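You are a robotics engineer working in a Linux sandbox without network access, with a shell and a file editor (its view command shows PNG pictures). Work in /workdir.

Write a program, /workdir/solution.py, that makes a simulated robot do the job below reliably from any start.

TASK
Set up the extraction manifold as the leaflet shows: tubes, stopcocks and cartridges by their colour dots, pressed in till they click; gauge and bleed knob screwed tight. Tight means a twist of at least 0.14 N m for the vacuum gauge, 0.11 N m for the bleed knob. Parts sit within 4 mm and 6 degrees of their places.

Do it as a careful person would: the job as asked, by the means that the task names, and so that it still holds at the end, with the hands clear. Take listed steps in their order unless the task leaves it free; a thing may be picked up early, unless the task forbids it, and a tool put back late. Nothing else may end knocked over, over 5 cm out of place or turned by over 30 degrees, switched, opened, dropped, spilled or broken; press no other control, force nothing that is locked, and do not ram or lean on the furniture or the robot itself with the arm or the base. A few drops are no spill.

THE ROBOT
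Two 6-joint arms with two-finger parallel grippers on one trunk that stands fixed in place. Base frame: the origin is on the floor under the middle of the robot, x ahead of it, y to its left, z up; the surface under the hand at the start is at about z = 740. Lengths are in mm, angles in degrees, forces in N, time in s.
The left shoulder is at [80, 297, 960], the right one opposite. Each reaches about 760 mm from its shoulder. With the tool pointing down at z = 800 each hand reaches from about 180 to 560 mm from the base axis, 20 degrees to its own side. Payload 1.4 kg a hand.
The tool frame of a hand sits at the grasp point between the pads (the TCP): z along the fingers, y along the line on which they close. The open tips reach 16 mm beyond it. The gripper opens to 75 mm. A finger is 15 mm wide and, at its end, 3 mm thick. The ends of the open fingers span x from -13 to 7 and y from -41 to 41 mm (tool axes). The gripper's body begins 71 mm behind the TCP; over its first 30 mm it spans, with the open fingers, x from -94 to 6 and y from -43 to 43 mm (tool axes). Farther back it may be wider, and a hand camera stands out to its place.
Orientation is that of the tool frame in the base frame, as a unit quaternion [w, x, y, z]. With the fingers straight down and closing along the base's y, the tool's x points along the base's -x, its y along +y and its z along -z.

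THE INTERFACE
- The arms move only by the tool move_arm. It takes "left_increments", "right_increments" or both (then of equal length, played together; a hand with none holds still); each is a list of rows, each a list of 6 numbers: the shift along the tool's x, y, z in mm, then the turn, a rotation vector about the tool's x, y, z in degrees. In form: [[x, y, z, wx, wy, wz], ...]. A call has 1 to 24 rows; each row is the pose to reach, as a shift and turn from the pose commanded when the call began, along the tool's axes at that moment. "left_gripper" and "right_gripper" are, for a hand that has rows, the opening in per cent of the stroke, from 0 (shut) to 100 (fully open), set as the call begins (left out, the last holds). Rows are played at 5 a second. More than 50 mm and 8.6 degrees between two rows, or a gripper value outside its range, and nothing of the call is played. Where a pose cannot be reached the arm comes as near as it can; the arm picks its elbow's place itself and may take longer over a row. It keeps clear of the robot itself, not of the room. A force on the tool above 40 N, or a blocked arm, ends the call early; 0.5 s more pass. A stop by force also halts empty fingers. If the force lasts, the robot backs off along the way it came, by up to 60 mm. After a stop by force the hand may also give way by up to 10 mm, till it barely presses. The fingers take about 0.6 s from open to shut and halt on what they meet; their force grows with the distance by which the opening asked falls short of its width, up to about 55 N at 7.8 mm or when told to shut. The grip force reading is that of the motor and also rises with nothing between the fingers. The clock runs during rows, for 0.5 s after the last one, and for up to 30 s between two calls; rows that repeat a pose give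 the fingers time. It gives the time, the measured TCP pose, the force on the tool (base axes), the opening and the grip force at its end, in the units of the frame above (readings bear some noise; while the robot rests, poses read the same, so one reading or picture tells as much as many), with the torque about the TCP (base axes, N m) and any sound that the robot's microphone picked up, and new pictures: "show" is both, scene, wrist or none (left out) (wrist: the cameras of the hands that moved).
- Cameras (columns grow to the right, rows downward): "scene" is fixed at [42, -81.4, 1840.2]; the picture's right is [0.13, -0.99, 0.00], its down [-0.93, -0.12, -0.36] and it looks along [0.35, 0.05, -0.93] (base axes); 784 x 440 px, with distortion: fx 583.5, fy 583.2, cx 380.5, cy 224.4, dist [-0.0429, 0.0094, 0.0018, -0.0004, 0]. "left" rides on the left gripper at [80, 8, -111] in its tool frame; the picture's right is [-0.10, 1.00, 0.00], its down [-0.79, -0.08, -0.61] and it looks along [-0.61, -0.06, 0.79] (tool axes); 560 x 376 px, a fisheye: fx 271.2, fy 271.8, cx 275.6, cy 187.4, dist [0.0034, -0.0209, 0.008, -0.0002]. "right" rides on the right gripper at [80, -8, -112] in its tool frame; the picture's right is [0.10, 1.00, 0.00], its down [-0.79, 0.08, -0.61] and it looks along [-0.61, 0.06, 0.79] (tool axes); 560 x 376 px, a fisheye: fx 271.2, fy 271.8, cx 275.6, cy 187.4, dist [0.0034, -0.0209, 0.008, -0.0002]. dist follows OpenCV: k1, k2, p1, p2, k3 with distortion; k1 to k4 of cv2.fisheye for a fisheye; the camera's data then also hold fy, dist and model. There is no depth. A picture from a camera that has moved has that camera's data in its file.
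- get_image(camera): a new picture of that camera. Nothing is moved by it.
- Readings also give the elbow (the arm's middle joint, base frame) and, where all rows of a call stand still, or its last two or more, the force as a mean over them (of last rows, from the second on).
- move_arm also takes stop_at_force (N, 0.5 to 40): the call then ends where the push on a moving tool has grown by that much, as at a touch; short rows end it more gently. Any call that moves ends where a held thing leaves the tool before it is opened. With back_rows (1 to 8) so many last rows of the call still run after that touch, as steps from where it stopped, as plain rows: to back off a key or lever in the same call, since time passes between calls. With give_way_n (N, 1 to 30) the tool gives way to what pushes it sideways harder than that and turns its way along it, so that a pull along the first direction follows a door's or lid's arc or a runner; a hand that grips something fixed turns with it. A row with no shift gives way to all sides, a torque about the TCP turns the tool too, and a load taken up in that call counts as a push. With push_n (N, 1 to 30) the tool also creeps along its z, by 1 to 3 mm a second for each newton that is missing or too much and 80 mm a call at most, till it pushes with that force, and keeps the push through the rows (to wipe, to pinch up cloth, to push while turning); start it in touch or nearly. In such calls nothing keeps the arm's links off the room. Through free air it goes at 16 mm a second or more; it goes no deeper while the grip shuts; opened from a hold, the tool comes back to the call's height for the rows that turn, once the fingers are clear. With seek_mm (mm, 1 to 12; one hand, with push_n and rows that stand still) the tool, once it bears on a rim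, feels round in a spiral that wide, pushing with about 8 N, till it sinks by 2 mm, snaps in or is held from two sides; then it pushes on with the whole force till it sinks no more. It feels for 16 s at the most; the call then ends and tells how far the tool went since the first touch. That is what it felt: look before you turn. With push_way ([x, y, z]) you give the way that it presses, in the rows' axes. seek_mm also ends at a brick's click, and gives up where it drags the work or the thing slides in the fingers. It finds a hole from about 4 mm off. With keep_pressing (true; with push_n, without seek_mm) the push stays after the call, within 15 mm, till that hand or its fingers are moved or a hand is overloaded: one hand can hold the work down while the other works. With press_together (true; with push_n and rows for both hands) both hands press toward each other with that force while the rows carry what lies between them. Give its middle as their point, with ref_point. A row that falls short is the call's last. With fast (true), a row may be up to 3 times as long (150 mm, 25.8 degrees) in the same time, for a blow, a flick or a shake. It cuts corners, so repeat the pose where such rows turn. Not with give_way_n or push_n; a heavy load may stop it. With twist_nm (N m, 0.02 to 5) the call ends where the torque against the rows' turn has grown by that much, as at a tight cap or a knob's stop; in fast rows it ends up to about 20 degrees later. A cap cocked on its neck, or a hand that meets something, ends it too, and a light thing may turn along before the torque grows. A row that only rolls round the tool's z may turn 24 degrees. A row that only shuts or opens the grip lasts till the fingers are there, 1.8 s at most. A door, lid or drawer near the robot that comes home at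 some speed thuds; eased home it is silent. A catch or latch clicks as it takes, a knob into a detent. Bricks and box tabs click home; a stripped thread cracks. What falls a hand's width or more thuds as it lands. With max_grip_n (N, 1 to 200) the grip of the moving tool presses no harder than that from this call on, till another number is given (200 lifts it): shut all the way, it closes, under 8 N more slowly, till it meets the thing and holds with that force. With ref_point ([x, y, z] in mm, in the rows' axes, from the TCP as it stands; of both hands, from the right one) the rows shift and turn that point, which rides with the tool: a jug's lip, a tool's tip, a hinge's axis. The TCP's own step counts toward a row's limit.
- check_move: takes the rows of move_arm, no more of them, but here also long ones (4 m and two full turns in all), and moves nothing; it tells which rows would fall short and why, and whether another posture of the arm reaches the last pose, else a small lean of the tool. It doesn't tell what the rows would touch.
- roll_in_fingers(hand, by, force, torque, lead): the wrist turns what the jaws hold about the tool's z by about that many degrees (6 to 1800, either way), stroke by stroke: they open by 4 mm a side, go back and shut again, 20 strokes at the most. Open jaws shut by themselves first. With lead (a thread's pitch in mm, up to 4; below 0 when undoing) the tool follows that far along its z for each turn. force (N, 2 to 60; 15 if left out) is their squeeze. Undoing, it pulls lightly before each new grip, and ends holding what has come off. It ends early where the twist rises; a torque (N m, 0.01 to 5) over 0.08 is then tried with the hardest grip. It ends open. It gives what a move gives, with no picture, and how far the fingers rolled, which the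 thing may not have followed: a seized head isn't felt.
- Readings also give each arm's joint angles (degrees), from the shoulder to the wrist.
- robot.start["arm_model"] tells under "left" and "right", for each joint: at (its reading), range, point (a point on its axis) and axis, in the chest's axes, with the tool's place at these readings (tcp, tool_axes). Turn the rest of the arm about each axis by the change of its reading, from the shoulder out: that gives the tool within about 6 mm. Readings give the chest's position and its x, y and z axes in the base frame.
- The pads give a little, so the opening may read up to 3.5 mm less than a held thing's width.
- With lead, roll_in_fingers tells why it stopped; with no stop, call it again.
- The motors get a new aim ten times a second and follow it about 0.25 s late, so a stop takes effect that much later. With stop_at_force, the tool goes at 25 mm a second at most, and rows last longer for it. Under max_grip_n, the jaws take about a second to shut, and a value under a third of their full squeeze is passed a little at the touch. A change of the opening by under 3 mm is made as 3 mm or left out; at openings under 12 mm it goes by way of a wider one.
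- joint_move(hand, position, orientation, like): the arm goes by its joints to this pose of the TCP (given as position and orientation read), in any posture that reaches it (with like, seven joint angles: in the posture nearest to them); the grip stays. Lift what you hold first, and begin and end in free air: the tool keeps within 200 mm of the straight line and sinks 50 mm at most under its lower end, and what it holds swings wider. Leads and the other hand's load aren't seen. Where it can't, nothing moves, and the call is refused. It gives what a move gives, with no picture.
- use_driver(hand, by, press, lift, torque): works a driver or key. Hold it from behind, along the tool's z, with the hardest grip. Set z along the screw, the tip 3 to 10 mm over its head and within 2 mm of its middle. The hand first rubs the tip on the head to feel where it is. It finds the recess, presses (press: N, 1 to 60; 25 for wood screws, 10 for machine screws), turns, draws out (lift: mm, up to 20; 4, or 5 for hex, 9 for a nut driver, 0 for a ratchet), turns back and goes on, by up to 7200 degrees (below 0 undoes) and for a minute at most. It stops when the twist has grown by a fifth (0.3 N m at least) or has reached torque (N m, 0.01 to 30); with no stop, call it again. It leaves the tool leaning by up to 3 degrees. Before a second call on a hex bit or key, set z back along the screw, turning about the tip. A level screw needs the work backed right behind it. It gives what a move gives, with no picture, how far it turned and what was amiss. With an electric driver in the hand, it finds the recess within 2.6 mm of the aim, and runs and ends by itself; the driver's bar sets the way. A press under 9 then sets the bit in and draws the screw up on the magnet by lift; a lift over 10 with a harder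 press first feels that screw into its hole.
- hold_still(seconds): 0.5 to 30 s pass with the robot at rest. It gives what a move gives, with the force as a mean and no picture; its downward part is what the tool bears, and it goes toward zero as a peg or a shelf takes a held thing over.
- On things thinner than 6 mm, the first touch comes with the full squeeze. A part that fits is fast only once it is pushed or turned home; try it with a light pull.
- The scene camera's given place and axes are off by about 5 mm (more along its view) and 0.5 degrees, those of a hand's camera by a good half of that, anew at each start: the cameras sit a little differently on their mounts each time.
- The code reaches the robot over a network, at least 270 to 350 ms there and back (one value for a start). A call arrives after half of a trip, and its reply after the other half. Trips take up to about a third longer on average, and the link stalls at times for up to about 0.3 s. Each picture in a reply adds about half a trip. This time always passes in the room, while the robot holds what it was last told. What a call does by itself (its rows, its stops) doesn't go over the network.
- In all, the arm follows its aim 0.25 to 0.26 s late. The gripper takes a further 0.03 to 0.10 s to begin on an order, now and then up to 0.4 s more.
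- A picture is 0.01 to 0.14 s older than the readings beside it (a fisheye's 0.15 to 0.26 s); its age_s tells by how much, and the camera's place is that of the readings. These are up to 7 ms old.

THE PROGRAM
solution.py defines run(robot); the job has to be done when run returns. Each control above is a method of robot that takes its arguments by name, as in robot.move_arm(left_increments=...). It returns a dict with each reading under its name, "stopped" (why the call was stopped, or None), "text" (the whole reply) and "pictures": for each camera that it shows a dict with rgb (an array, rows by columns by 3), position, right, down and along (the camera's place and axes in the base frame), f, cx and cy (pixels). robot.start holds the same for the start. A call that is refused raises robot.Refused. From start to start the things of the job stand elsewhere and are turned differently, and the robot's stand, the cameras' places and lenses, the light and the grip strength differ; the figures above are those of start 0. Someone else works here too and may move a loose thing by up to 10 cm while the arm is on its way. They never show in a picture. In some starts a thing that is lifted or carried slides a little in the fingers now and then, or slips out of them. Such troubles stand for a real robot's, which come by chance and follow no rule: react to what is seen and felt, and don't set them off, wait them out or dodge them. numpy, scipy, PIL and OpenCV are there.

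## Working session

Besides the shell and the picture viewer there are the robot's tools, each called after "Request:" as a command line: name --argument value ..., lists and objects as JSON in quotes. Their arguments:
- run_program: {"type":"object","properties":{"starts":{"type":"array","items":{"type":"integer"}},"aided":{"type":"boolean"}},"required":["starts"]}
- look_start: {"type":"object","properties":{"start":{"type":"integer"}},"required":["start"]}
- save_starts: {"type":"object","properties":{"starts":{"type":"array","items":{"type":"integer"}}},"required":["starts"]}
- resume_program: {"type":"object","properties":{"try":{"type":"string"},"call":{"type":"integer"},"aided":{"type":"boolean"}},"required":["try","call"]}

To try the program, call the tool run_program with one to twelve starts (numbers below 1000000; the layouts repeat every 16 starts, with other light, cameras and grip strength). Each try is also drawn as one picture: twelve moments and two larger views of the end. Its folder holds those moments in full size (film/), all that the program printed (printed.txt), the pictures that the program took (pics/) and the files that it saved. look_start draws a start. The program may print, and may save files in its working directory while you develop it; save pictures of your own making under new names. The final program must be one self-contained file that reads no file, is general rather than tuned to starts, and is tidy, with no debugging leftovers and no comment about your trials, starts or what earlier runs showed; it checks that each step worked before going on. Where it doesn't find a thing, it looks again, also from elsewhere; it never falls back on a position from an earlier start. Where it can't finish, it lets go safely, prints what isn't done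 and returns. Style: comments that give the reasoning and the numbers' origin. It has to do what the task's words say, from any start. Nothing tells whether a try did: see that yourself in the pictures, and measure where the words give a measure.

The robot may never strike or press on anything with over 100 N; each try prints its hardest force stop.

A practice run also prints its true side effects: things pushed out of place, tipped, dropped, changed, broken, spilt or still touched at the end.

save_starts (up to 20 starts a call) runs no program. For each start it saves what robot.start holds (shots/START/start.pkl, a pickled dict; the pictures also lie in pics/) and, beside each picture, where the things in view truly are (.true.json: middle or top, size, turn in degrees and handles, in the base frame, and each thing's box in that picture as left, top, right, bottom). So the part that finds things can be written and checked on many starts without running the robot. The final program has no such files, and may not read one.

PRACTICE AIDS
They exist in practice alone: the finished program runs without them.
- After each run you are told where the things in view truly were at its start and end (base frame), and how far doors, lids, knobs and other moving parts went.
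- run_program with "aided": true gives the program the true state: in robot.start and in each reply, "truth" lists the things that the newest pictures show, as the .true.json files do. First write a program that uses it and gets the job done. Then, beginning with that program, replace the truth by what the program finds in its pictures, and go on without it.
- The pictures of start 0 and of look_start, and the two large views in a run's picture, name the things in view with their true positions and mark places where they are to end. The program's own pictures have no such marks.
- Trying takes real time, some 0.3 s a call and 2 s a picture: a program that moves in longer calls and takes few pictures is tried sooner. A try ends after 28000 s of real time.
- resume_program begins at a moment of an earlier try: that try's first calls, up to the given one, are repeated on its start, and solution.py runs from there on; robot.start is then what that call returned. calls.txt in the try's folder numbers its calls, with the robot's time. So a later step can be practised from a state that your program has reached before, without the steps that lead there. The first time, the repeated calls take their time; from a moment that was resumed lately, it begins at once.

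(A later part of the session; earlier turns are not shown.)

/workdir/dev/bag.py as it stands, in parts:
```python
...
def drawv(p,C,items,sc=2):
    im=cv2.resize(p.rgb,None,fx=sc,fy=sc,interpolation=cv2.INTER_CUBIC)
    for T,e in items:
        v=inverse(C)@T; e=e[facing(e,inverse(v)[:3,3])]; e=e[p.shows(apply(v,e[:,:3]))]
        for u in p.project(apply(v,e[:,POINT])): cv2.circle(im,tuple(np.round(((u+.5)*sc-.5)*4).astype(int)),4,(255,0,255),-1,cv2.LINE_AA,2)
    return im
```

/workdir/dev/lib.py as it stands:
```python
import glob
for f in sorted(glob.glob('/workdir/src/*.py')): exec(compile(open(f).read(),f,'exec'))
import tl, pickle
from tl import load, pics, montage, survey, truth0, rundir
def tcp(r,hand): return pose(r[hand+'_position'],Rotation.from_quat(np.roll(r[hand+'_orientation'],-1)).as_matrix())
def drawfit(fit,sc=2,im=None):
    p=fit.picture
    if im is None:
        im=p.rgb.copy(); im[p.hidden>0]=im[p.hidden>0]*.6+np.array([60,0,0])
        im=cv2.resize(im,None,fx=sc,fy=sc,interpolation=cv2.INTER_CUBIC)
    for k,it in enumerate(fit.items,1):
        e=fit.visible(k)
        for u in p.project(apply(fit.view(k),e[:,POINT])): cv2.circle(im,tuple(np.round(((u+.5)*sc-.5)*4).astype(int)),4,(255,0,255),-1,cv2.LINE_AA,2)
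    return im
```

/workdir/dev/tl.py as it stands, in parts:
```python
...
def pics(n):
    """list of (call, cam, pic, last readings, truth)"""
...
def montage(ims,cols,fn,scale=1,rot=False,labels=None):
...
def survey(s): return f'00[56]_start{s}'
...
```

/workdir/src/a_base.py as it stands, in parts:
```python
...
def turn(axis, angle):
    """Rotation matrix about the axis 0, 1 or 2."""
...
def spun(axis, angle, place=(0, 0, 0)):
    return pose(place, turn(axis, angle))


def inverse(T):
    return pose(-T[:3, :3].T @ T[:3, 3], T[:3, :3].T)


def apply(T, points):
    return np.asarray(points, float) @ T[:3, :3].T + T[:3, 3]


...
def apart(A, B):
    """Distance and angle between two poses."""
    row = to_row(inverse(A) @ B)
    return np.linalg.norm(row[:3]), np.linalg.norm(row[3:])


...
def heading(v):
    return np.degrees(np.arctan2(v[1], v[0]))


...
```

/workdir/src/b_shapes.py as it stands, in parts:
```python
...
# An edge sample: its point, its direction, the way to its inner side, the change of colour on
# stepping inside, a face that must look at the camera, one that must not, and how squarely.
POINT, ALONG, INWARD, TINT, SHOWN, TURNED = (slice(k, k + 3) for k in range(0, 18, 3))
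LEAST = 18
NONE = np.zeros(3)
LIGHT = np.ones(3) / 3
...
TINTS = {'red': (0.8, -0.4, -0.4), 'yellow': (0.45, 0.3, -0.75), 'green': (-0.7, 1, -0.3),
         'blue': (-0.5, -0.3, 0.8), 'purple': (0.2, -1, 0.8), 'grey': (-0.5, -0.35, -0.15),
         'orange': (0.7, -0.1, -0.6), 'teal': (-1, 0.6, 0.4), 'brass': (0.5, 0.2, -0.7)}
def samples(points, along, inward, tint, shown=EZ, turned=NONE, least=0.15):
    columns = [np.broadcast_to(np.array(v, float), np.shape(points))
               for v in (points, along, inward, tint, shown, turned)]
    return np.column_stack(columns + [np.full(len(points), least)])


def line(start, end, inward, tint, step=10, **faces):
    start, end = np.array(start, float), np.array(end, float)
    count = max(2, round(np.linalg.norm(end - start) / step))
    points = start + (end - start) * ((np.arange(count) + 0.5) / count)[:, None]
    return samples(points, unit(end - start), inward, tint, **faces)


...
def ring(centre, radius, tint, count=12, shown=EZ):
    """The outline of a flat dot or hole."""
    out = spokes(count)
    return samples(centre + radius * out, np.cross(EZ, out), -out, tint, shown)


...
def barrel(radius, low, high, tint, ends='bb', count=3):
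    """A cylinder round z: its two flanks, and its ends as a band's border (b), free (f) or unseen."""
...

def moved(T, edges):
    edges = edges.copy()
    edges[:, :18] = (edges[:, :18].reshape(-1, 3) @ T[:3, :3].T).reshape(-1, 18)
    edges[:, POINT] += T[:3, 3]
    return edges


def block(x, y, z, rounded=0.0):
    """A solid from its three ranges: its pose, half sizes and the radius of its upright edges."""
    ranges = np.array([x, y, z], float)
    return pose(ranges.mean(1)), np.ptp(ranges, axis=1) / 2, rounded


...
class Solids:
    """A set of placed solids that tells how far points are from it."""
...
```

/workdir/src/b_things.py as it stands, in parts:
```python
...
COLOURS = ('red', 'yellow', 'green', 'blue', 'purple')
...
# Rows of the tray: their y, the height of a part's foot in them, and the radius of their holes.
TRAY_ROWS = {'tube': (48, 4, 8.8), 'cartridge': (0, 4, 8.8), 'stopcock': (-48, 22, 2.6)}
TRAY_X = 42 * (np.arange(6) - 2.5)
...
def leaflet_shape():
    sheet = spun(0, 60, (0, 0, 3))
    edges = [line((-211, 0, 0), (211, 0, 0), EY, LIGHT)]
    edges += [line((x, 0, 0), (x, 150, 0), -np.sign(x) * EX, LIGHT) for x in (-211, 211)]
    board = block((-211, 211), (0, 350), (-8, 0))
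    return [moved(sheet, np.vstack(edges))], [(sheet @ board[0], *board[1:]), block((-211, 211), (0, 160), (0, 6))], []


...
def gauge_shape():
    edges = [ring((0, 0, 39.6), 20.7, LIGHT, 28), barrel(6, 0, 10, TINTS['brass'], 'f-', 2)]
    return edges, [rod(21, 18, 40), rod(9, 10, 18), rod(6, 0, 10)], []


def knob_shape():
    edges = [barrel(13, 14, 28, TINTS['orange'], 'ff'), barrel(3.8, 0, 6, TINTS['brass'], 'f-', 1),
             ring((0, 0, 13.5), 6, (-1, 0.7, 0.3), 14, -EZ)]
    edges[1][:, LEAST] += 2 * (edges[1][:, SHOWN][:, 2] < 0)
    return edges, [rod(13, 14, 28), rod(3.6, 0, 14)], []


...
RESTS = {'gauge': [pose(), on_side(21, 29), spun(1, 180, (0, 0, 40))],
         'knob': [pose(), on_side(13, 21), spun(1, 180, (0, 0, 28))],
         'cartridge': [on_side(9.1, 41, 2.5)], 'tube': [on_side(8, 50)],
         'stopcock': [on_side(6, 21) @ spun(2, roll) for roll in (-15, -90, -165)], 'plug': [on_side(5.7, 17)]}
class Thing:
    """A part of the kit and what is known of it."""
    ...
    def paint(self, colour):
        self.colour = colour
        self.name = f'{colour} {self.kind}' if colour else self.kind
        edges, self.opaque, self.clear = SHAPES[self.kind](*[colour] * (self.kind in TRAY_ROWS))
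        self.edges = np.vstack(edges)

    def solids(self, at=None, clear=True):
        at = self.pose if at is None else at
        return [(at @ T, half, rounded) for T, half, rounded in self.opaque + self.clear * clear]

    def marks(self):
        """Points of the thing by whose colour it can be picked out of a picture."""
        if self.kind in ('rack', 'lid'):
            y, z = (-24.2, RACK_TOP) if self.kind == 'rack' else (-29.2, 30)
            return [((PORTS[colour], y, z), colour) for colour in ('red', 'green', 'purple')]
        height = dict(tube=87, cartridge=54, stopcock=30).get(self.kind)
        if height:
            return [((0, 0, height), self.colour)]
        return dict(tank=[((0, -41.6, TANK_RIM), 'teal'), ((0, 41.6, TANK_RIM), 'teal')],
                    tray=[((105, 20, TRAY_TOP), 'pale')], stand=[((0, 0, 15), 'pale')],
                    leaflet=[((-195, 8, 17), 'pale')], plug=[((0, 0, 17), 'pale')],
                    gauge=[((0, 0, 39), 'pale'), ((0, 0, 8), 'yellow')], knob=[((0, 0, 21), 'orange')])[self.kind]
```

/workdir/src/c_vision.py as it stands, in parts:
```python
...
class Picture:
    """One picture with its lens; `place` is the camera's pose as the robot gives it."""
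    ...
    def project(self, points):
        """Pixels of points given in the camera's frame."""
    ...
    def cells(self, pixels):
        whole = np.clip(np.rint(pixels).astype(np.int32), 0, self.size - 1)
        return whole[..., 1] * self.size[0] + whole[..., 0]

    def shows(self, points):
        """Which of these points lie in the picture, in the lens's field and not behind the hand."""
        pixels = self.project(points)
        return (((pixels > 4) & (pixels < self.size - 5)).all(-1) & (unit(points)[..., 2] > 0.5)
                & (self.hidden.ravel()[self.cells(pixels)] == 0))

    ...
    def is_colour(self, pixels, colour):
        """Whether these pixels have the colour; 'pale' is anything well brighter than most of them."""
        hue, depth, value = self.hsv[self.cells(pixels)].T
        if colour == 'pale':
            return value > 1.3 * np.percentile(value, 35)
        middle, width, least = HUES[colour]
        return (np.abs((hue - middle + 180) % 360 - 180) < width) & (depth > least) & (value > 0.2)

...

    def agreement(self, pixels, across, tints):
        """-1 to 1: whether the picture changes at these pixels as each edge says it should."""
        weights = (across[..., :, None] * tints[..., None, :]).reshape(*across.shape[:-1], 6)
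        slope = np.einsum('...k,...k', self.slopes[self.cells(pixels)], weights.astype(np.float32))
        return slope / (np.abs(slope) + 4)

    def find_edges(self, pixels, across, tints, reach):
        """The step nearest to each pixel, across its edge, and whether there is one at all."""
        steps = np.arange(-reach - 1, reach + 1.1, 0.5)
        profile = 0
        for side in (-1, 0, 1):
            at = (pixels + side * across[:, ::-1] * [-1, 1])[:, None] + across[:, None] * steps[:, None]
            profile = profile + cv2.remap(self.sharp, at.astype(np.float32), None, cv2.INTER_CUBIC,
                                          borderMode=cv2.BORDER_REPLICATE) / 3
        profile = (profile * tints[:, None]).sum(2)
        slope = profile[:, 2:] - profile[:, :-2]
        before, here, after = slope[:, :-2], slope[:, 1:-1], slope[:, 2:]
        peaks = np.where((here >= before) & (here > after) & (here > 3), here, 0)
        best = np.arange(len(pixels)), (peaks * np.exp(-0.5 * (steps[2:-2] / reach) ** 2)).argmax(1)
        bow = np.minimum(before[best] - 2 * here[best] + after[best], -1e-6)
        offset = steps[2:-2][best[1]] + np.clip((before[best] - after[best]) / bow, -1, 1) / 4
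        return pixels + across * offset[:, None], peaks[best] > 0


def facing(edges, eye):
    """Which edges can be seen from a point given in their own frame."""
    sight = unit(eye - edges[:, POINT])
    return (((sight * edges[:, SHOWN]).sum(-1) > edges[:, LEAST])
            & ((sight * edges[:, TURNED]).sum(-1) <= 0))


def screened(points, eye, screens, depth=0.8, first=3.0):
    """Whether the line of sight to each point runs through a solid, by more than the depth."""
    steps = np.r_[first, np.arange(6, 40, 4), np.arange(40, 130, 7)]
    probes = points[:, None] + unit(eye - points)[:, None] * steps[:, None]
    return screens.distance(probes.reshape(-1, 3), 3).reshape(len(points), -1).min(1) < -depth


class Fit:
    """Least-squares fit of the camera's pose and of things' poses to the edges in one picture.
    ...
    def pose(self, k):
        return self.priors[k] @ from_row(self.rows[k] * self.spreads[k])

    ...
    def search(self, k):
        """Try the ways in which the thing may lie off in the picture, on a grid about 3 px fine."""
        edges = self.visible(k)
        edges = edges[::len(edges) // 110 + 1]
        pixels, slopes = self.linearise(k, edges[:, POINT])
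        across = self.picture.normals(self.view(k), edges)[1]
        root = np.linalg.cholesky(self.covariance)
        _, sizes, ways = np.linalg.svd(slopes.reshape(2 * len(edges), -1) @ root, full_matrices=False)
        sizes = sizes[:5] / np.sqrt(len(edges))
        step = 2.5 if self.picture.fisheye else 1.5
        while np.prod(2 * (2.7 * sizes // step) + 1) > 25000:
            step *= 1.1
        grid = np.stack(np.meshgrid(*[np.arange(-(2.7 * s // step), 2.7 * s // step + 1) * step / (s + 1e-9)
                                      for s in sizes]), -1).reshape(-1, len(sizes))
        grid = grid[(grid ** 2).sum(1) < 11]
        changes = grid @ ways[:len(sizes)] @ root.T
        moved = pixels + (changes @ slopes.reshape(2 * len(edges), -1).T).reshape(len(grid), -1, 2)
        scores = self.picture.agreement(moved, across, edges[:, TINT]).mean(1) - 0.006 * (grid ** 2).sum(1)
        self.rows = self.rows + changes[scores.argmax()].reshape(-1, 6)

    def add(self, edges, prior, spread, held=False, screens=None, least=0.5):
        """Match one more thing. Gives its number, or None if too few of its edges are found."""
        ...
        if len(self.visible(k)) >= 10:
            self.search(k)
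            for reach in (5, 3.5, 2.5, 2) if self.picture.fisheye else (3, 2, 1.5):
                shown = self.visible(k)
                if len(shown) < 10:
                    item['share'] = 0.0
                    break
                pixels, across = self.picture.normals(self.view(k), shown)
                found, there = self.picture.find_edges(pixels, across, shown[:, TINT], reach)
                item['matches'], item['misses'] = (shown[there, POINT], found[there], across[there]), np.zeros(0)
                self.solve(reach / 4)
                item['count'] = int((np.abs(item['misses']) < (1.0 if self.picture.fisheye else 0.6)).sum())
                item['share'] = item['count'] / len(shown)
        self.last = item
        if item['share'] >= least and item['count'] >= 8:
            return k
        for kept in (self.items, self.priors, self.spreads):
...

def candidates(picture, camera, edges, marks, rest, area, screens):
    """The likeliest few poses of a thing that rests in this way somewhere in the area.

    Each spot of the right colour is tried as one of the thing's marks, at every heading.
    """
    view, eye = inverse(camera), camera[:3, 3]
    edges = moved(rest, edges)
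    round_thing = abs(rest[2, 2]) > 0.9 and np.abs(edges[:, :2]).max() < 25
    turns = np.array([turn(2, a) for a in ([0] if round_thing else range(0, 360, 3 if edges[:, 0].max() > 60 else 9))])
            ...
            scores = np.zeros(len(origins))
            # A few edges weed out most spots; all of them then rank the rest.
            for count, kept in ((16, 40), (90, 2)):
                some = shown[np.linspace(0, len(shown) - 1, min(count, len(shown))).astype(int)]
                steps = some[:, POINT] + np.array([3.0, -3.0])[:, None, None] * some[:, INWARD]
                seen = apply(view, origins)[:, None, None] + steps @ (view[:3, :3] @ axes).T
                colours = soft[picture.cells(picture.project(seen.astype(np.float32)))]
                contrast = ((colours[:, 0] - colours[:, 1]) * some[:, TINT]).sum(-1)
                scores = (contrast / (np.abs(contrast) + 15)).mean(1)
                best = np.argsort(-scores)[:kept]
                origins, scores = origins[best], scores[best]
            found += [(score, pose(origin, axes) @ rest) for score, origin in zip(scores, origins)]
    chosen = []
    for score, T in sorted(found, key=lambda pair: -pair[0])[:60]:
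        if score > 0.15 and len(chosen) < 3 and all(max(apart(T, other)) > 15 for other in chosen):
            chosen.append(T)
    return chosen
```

View /workdir/v/a.png

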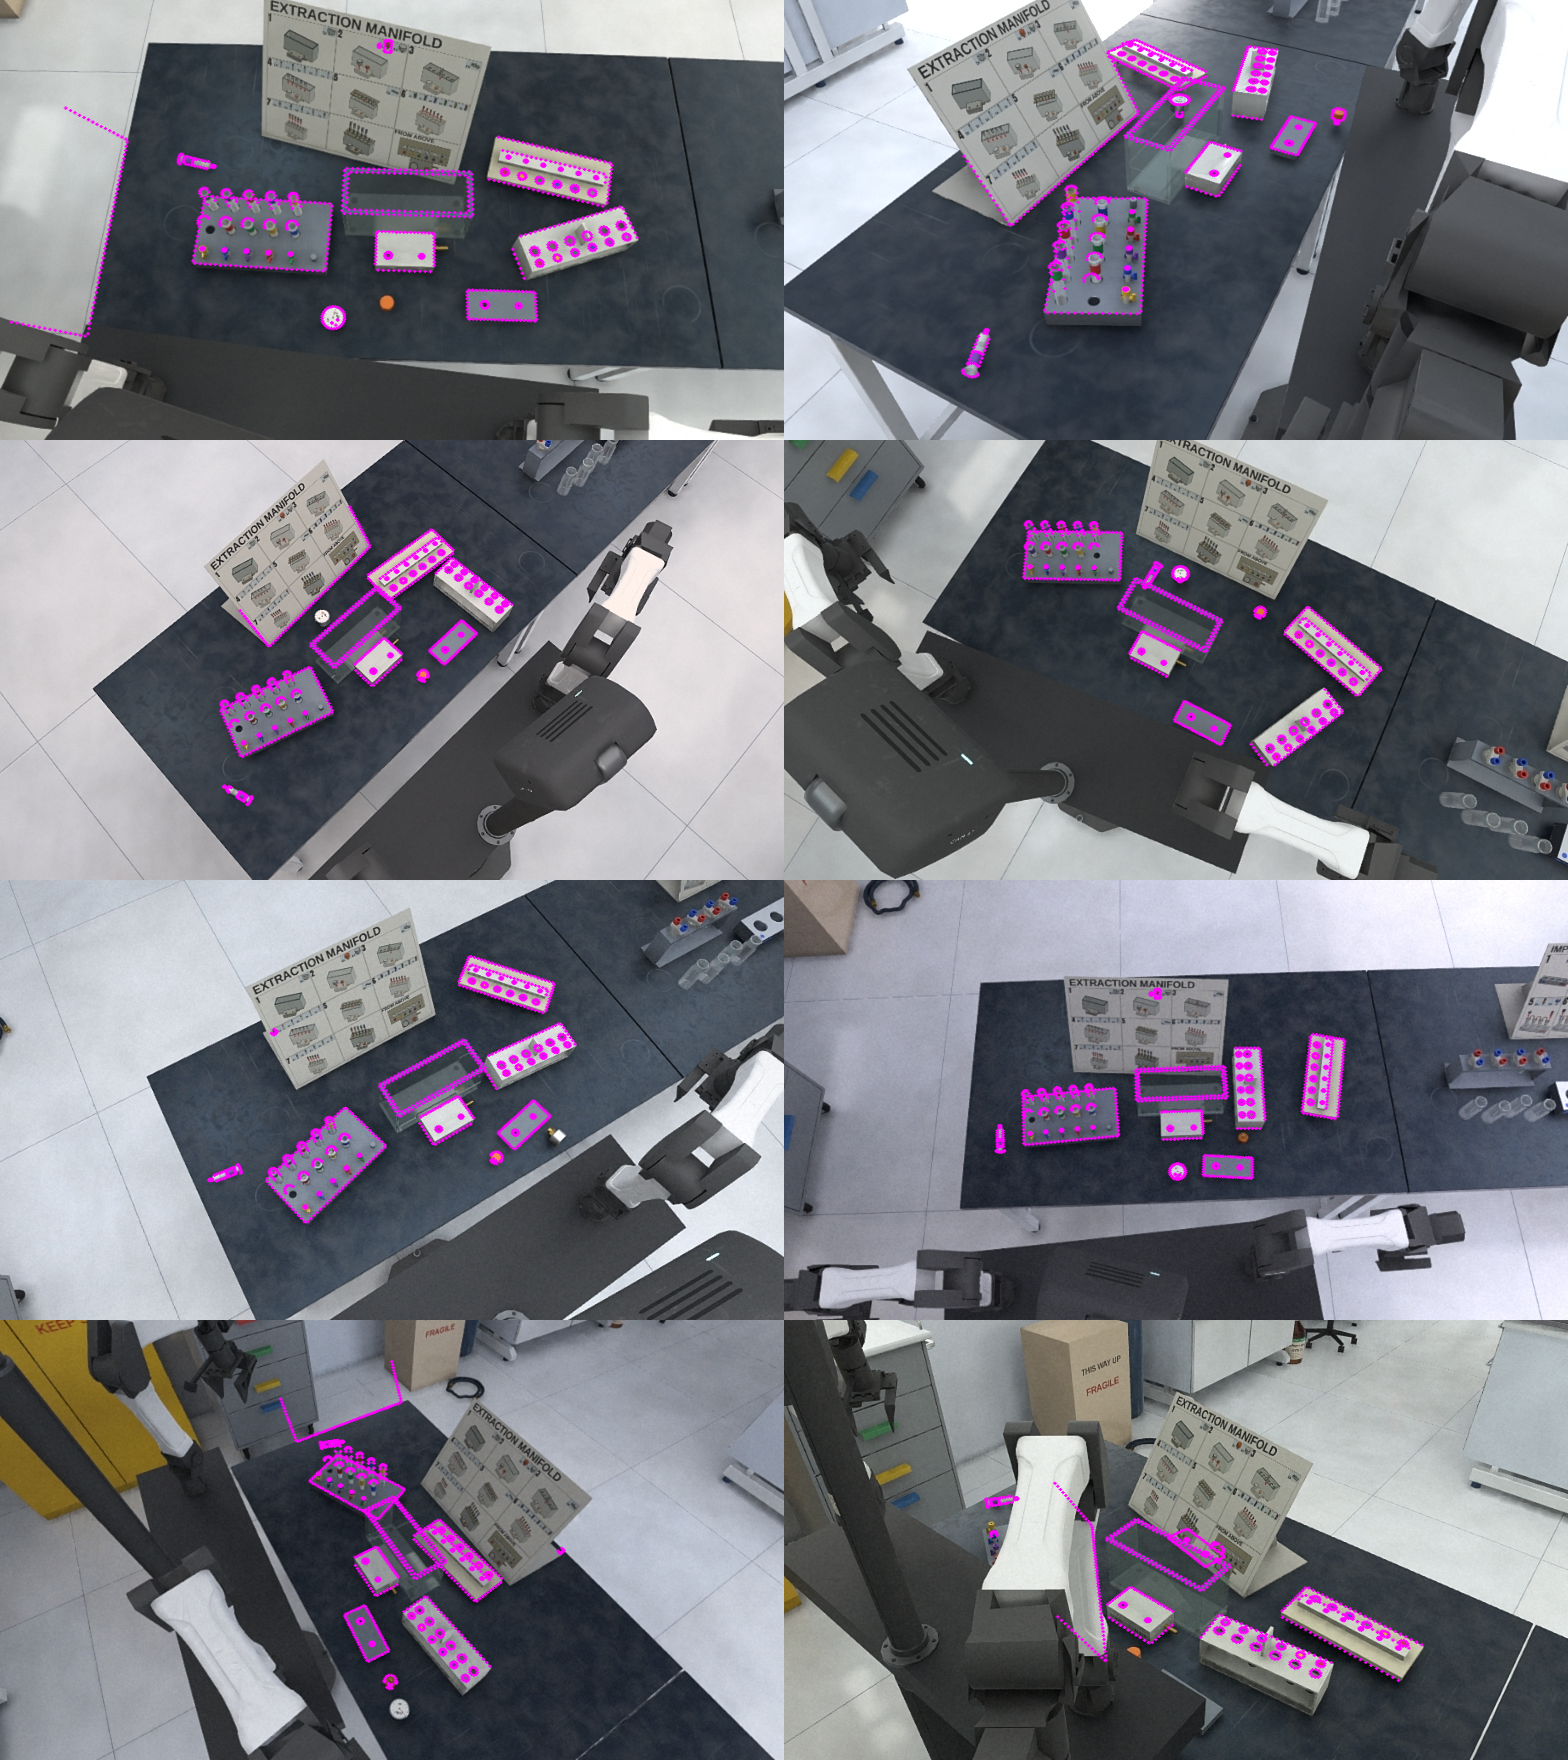

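```bash
cd /workdir/src; python3 - <<'E'
s=open('b_shapes.py').read()
s=s.replace('''stepping inside, a face that must look at the camera, one that must not, and how squarely.''','''stepping inside, a face that must look at the camera, one that must not, how squarely the first
# must, and whether the change may as well be the other way (shiny metal, unknown background).''')
s=s.replace("LEAST = 18\n","LEAST, EITHER = 18, 19\n")
s=s.replace("[np.full(len(points), least)])","[np.full(len(points), least), np.zeros(len(points))])")
s=s.replace('''def moved(T, edges):''','''def either(edges):
    edges[:, EITHER] = 1
    return edges


def moved(T, edges):''')
open('b_shapes.py','w').write(s)
s=open('c_vision.py').read()
s=s.replace('''    def agreement(self, pixels, across, tints):''','''    def agreement(self, pixels, across, edges):''')
s=s.replace('''        weights = (across[..., :, None] * tints[..., None, :]).reshape(*across.shape[:-1], 6)
        slope = np.einsum('...k,...k', self.slopes[self.cells(pixels)], weights.astype(np.float32))
        return slope / (np.abs(slope) + 4)
''','''        weights = (across[:, :, None] * edges[:, None, TINT]).reshape(-1, 6).astype(np.float32)
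        return saturated(np.einsum('...k,...k', self.slopes[self.cells(pixels)], weights), edges, 4)
''')
s=s.replace("def find_edges(self, pixels, across, tints, reach)","def find_edges(self, pixels, across, edges, reach)")
s=s.replace('''        profile = (profile * tints[:, None]).sum(2)
        slope = profile[:, 2:] - profile[:, :-2]
''','''        profile = (profile * edges[:, None, TINT]).sum(2)
        slope = profile[:, 2:] - profile[:, :-2]
        slope = np.where(edges[:, EITHER, None], np.abs(slope), slope)
''')
s=s.replace('''def facing(edges, eye):''','''def saturated(change, edges, knee):
    """A change of colour as a vote, so that one strong stray edge counts no more than a right one."""
    vote = change / (np.abs(change) + knee)
    return np.where(edges[:, EITHER], np.abs(vote) - 0.2, vote)


def facing(edges, eye):''')
s=s.replace("agreement(moved, across, edges[:, TINT])","agreement(tried, across, edges)").replace("        moved = pixels + (changes","        tried = pixels + (changes")
s=s.replace("find_edges(pixels, across, shown[:, TINT], reach)","find_edges(pixels, across, shown, reach)")
s=s.replace("scores = (contrast / (np.abs(contrast) + 15)).mean(1)","scores = saturated(contrast, some, 15).mean(1)")
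s=s.replace("np.arange(40, 130, 7)]","np.arange(40, 130, 7), np.arange(130, 420, 25)]")
a=s.index("def candidates")
s=s[:a]+'''def candidates(picture, camera, edges, marks, rest, area, screens, headings):
    """The likeliest few placings of a thing that rests in this way somewhere in the area.

    Each spot of the right colour is tried as one of the thing's marks, at each of the headings.
    """
    view, eye = inverse(camera), camera[:3, 3]
    edges, image, found = moved(rest, edges), picture.sharp.reshape(-1, 3), []
    for point, colour in marks:
        point = apply(rest, point)
        spots = np.stack(np.meshgrid(np.arange(*area[0], 4.0), np.arange(*area[1], 4.0), BENCH + point[2]), -1)
        spots = spots.reshape(-1, 3)[picture.shows(apply(view, spots.reshape(-1, 3)))]
        if len(spots):
            spots = spots[picture.is_colour(picture.project(apply(view, spots)), colour)]
        if len(spots) * len(headings) > 300000:
            spots = spots[(np.rint((spots[:, :2] - spots[0, :2]) / 4) % 2 == 0).all(1)]
        if len(spots):
            spots = spots[~screened(spots, eye, screens, -2, 0.1)]
        for angle in headings if len(spots) else ():
            axes = turn(2, angle)
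            origins = spots - axes @ point
            # A few edges weed out most spots; all of them then rank the rest.
            for count, kept in ((16, 40), (90, 3)):
                shown = edges[facing(edges, (eye - np.median(origins, 0)) @ axes)]
                some = shown[np.linspace(0, len(shown) - 1, min(count, len(shown))).astype(int)]
                steps = some[:, POINT] + np.array([3.0, -3.0])[:, None, None] * some[:, INWARD]
                seen = apply(view, origins)[:, None, None] + steps @ (view[:3, :3] @ axes).T
                colours = image[picture.cells(picture.project(seen.astype(np.float32)))]
                votes = saturated(((colours[:, 0] - colours[:, 1]) * some[:, TINT]).sum(-1), some, 15)
                scores = votes.sum(1) / max(len(some), 10)
                best = np.argsort(-scores)[:kept]
                origins, scores = origins[best], scores[best]
            found += [(score, pose(origin, axes)) for score, origin in zip(scores, origins)]
    chosen = []
    for score, T in sorted(found, key=lambda pair: -pair[0])[:60]:
        if score > 0.15 and len(chosen) < 3 and all(max(apart(T, other)) > 15 for other in chosen):
            chosen.append(T)
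    return chosen


'''
open('c_vision.py','w').write(s)
s=open('b_things.py').read()
s=s.replace("board = block((-211, 211), (0, 350), (-8, 0))","board = block((-211, 211), (0, 350), (-30, 0))")
s=s.replace("leaflet=[((-195, 8, 17), 'pale')]","leaflet=[((0, 5, 12), 'pale')]")
s=s.replace('''    edges = [ring((0, 0, 39.6), 20.7, LIGHT, 28), barrel(6, 0, 10, TINTS['brass'], 'f-', 2)]
''','''    edges = [ring((0, 0, 39.6), 20.7, LIGHT, 28), either(barrel(21, 18, 39.6, LIGHT, 'b-')),
             barrel(6, 0, 10, TINTS['brass'], 'f-', 2), barrel(8, 10, 18, TINTS['brass'], '-b', 2),
             either(line((-20, 0, 39.8), (20, 0, 39.8), -EZ, LIGHT, 5, shown=-EZ, turned=EZ, least=2))][:4]
''').replace(''',
             either(line((-20, 0, 39.8), (20, 0, 39.8), -EZ, LIGHT, 5, shown=-EZ, turned=EZ, least=2))][:4]''',']')
s=s.replace("either(barrel(21, 18, 39.6, LIGHT, 'b-'))","either(barrel(21, 18, 39.6, LIGHT, 'ff'))")
s=s.replace("    edges[1][:, LEAST] += 2 * (edges[1][:, SHOWN][:, 2] < 0)\n","")
open('b_things.py','w').write(s)
E
cat > d_arm.py <<'E'
# ---------------------------------------------------------------- the arm and its shape

# Lengths and ranges as in robot.start['arm_model'], without the third joint, which is fixed.
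SIDE = {'left': -1.0, 'right': 1.0}
LIMITS = np.array([[-148, 173], [-88, 118], [2, 175], [-88, 88], [2, 178], [-118, 118.0]])
UPPER_ARM, FOREARM, WRIST, HAND, OFFSET = 264.0, (245.0, 60.0), 74.0, 166.3, 44.0
STROKE = 75.0


def shoulder(hand):
    return np.array([60, -300 * SIDE[hand], 960])


def links(hand, joints):
    """The frame after each joint, and the tool's."""
    side = SIDE[hand]
    return list(itertools.accumulate([
        spun(2, side * joints[0], shoulder(hand)), spun(1, joints[1], (20, 0, 0)),
        spun(1, joints[2] - 90, (0, 0, UPPER_ARM)), spun(1, joints[3], (FOREARM[0], 0, FOREARM[1])),
        spun(2, side * (90 - joints[4]), (WRIST, 0, 0)), spun(0, side * joints[5]),
        spun(1, 90, (HAND, 0, -OFFSET))], np.matmul))


def posture(hand, T, margin=3.0):
    """Joint angles for a tool pose, elbow up; None if one comes within the margin of its end."""
    side = SIDE[hand]
    wrist = T[:3, 3] - HAND * T[:3, 2] - OFFSET * T[:3, 0] - shoulder(hand)
    swing = heading(wrist)
    axes = turn(2, -swing) @ T[:3, :3] @ turn(1, -90)
    yaw = np.degrees(np.arcsin(np.clip(axes[1, 0], -1, 1)))
    pitch = np.arctan2(-axes[2, 0], axes[0, 0])
    roll = heading(((turn(1, np.degrees(pitch)) @ turn(2, yaw)).T @ axes)[1:, 1])
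    out, up = np.hypot(*wrist[:2]) - 20 - WRIST * np.cos(pitch), wrist[2] + WRIST * np.sin(pitch)
    span, fore = np.hypot(out, up), np.hypot(*FOREARM)
    bend = (span ** 2 - UPPER_ARM ** 2 - fore ** 2) / (2 * UPPER_ARM * fore)
    # A nearly straight elbow has no hold on the hand's distance, so it counts as a joint's end.
    if not -0.95 < bend < np.cos(np.radians(4 + 3 * margin)):
        return None
    lift = np.degrees(np.arctan2(out, up) - np.arccos((UPPER_ARM ** 2 + span ** 2 - fore ** 2) / (2 * UPPER_ARM * span)))
    elbow = np.degrees(np.arccos(bend)) + heading(FOREARM)
    joints = np.array([side * swing, lift, elbow, np.degrees(pitch) - lift - elbow + 90, 90 - side * yaw, side * roll])
    if (joints < LIMITS[:, 0] + margin).any() or (joints > LIMITS[:, 1] - margin).any() or abs(yaw) > 75:
        return None
    return joints


def joint_slopes(hand, joints):
    """How the tool shifts and turns, in its own axes, for a degree of each joint."""
    frames = links(hand, joints)
    axes = np.array([frame_[:3, k] for frame_, k in zip(frames, (2, 1, 1, 1, 2, 0))])
    levers = frames[6][:3, 3] - np.array([frame_[:3, 3] for frame_ in frames[:6]])
    return np.hstack([np.radians(np.cross(axes, levers)) @ frames[6][:3, :3], axes @ frames[6][:3, :3]]).T


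def finger_points():
    """The skin of a finger from its pad at y = 0, as the other hand's camera showed it: a wedge."""
    points = []
    for z in (16, 13, 10, 6, 2, -2, -7, -12, -18, -24, -30, -36, -43, -50, -56, -62):
        far = np.interp(z, (-62, -47, 16), (-94, -62, -7))
        thick = np.interp(z, (-46, -35, -24, -4, 16), (26, 19, 13, 7, 2.7))
        xs = np.linspace(far, 6.5, int((6.5 - far) / (4 if z > -10 else 7)) + 2)
        points += [(x, y, z) for x in xs for y in (0, thick)]
        points += [(x, y, z) for x in (far, 6.5) for y in np.arange(5, thick - 2, 6)]
    return np.array(points)


def box_points(x, y, z, step):
    axes = [np.linspace(low, high, int((high - low) / step) + 2) for low, high in (x, y, z)]
    points = np.stack(np.meshgrid(*axes), -1).reshape(-1, 3)
    return points[((points == points.min(0)) | (points == points.max(0))).any(1)]


def balls(start, end, radius):
    count = int(np.linalg.norm(np.subtract(end, start)) / radius * 1.5) + 1
    return np.column_stack([np.linspace(start, end, count), np.full(count, radius)])


FINGER = finger_points()
BODY = box_points((-94, 6), (-43, 43), (-92, -62), 11)


def hand_balls(hand, gap):
    """The hand as points with radii; these grow away from the tips, whose place is known best."""
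    skin = np.vstack([FINGER + (0, gap / 2, 0), FINGER * (1, -1, 1) - (0, gap / 2, 0), BODY])
    camera = np.array([84, -8 * SIDE[hand], -117])
    return np.vstack([np.column_stack([skin, np.clip((6 - skin[:, 2]) * 0.04, 0, 4)]),
                      balls((-OFFSET, 0, -110), (-OFFSET, 0, -180), 38), balls((-10, 0, -117), camera, 11),
                      balls(camera, camera, 26)])


def arm_balls(frames):
    """The wrist's motors and the forearm."""
    parts = [(frames[3], balls((10, 0, 0), (74, 0, 0), 42)), (frames[3], balls((68, 0, 40), (68, 0, 72), 42)),
             (frames[2], balls((0, 0, 0), (60, 0, 60), 50)), (frames[2], balls((60, 0, 60), (245, 0, 60), 45))]
    return np.vstack([np.column_stack([apply(T, part[:, :3]), part[:, 3]]) for T, part in parts])


E
cat > e_world.py <<'E'
# ---------------------------------------------------------------- the bench

# Where things of this job can lie: within the arms' reach, short of the next bench's kit.
AREA = ((160, 900), (-740, 680))


class World:
    """All things, and how they are found in pictures."""

    def __init__(self):
        for kind in ('tank', 'rack', 'lid', 'leaflet', 'tray', 'stand', 'gauge', 'knob', 'plug'):
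            setattr(self, kind, Thing(kind))
        self.parts = {kind: [Thing(kind) for _ in COLOURS] for kind in TRAY_ROWS}
        self.things = [self.tank, self.rack, self.lid, self.leaflet, self.tray, self.stand, self.gauge,
                       self.knob, self.plug] + sum(self.parts.values(), [])

    def placed(self, without=()):
        return [t for t in self.things if t.pose is not None and t.holder is None and t not in without]

    def riders(self, thing):
        direct = [t for t in self.things if t.seat is thing]
        return direct + [r for t in direct for r in self.riders(t)]

    def put(self, thing, T):
        """Give a thing a new pose; what stands in it goes along."""
        for rider in self.riders(thing) if thing.pose is not None else ():
            rider.pose = T @ inverse(thing.pose) @ rider.pose
        thing.pose = T

    def screens(self, without=(), more=()):
        return Solids([s for t in self.placed(without) for s in t.solids(clear=False)] + list(more))

    def edges(self, thing):
        """A thing's own edges with those of the small parts that stand in it."""
        if thing.pose is None and thing is self.tray:
            filled = [moved(pose((x, y, z)), Thing(kind).edges) for kind, (y, z, _) in TRAY_ROWS.items()
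                      for x in TRAY_X[:5]]
            return np.vstack([thing.edges] + [edges[edges[:, 2] > 45] for edges in filled])
        small = [r for r in self.riders(thing) if r.kind in RESTS and r.seat.kind not in ('rack', 'tank')
                 and (thing is not self.tank)]
        return np.vstack([thing.edges] + [moved(inverse(thing.pose) @ r.pose, r.edges) for r in small])

    def scan(self, picture, camera, thing, area=AREA):
        """Search a picture for a thing on the bench. Gives (merit, pose) pairs, the best first."""
        others = self.placed([thing] + self.riders(thing))
        taken = Solids([s for t in others for s in t.solids(clear=t is not self.tank)])
        edges, found = self.edges(thing), []
        for rest in RESTS.get(thing.kind, [pose()]):
            if thing is self.leaflet:
                headings = np.arange(-135, -45, 1.5)
            elif thing.kind in RESTS:
                headings = [0] if abs(rest[2, 2]) > 0.9 else range(0, 360, 9)
            else:
                headings = range(0, 360, 3)
            for T in candidates(picture, camera, edges, thing.marks(), rest, area, taken, headings):
                fit = Fit(picture, camera, pose(), [0.1] * 3 + [0.01] * 3)
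                screens = self.screens([thing] + self.riders(thing), thing.solids(T @ rest, False))
                small = thing.kind in RESTS
                spread = [4, 4, 3, 2, 2, 8] if small else [4, 4, 3, 0.5, 0.5, 2.5]
                if fit.add(moved(rest, edges), T, spread, screens=screens, least=0.4 if small else 0.55):
                    T = fit.pose(1)
                    level = spun(2, heading(T[:, 0]), (*T[:2, 3], BENCH))
                    found.append((fit.last['count'] * (1.6 - 0.6 / fit.last['share']), level @ rest))
        return sorted(found, key=lambda pair: -pair[0])


E
cd ../dev; cat > t5.py <<'E'
from bag import *
import time,sys
out={};ims=[]
for s in map(int,sys.argv[1:]):
    P=pics(survey(s)); p=Picture([p for p in P if p[1]=='scene'][-1][2]); w=World(); msg=''; t0=time.time(); items=[]
    c=w.parts['cartridge'][0]; c.paint('blue' if s in(5,10) else 'purple')
    for t in [w.tank,w.rack,w.lid,w.leaflet,w.tray,w.stand,w.knob,c,w.gauge]:
        b=w.scan(p,p.place,t)
        if not b: msg+=f' {t.kind}:None'; continue
        e=w.edges(t); t.pose=b[0][1]; items.append((t.pose,e))
        o=[m for m,T in b if np.linalg.norm(T[:2,3]-t.pose[:2,3])>40]
        msg+=f' {t.kind}:{b[0][0]:.0f}/{o[0] if o else 0:.0f}'+(f'/{t.pose[2,2]:.0f}' if t.kind in('gauge','knob') else '')
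        if t is w.tray:
            for kk,(y,z,r) in TRAY_ROWS.items():
                for q,x in zip(w.parts[kk],TRAY_X):
                    if q is not c: q.pose=t.pose@pose((x,y,z))
    print(s,msg,round(time.time()-t0,1)); ims.append(drawv(p,p.place,items,1))
    pickle.dump({t.name:t.pose for t in w.things[:8]+[c]},open(f'lay{s}.pkl','wb'))
montage(ims,2,'a' if s%2==0 else 'b')
E
python3 t5.py 0 2 4 6 8 10 12 14 & python3 t5.py 1 3 5 7 9 11 13 15; wait
```

```text
1  tank:195/0 rack:145/0 lid:149/0 leaflet:72/45 tray:178/84 stand:78/0 knob:15/0/1 cartridge:36/0 gauge:38/0/1 12.2
3  tank:194/0 rack:143/0 lid:154/0 leaflet:69/26 tray:172/0 stand:78/0 knob:11/0/1 cartridge:28/4 gauge:40/10/1 11.9
5  tank:165/0 rack:146/0 lid:168/0 leaflet:72/43 tray:194/113 stand:78/0 knob:11/0/1 cartridge:12/0 gauge:37/3/1 12.2
7  tank:183/0 rack:133/0 lid:164/0 leaflet:53/38 tray:132/0 stand:78/0 knob:11/0/1 cartridge:None gauge:44/4/1 10.6
9  tank:181/0 rack:143/0 lid:160/0 leaflet:72/37 tray:171/83 stand:78/0 knob:11/0/1 cartridge:31/2 gauge:41/2/1 12.8
11  tank:176/0 rack:149/0 lid:142/0 leaflet:72/22 tray:145/0 stand:78/0 knob:12/0/1 cartridge:25/0 gauge:42/4/1 12.3
13  tank:177/0 rack:138/0 lid:152/0 leaflet:53/0 tray:161/97 stand:75/0 knob:11/0/1 cartridge:31/0 gauge:39/0/1 10.0
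15  tank:167/0 rack:118/0 lid:147/0 leaflet:48/27 tray:None stand:None knob:1/0/0 cartridge:20/0 gauge:14/4/0 14.3
0  tank:197/0 rack:135/0 lid:152/0 leaflet:69/0 tray:178/88 stand:78/0 knob:12/0/1 cartridge:33/4 gauge:37/0/1 11.8
2  tank:157/0 rack:112/0 lid:168/0 leaflet:64/26 tray:129/0 stand:78/0 knob:11/0/1 cartridge:34/0 gauge:36/0/1 11.3
4  tank:184/0 rack:148/0 lid:149/0 leaflet:72/0 tray:188/89 stand:78/0 knob:11/0/1 cartridge:33/0 gauge:39/0/1 10.4
6  tank:173/0 rack:140/0 lid:168/0 leaflet:59/31 tray:167/71 stand:78/17 knob:14/0/1 cartridge:28/0 gauge:10/2/1 12.3
8  tank:163/0 rack:145/0 lid:182/0 leaflet:70/21 tray:164/0 stand:78/0 knob:11/0/1 cartridge:21/0 gauge:37/0/1 15.9
10  tank:153/0 rack:136/0 lid:183/0 leaflet:67/24 tray:176/91 stand:78/0 knob:14/0/1 cartridge:7/0 gauge:37/0/1 12.1
12  tank:133/0 rack:118/0 lid:142/0 leaflet:51/48 tray:160/0 stand:73/0 knob:13/0/1 cartridge:15/0 gauge:36/5/1 13.6
14  tank:184/0 rack:144/0 lid:157/0 leaflet:72/31 tray:191/87 stand:78/0 knob:13/0/1 cartridge:34/0 gauge:41/2/1 11.5
```

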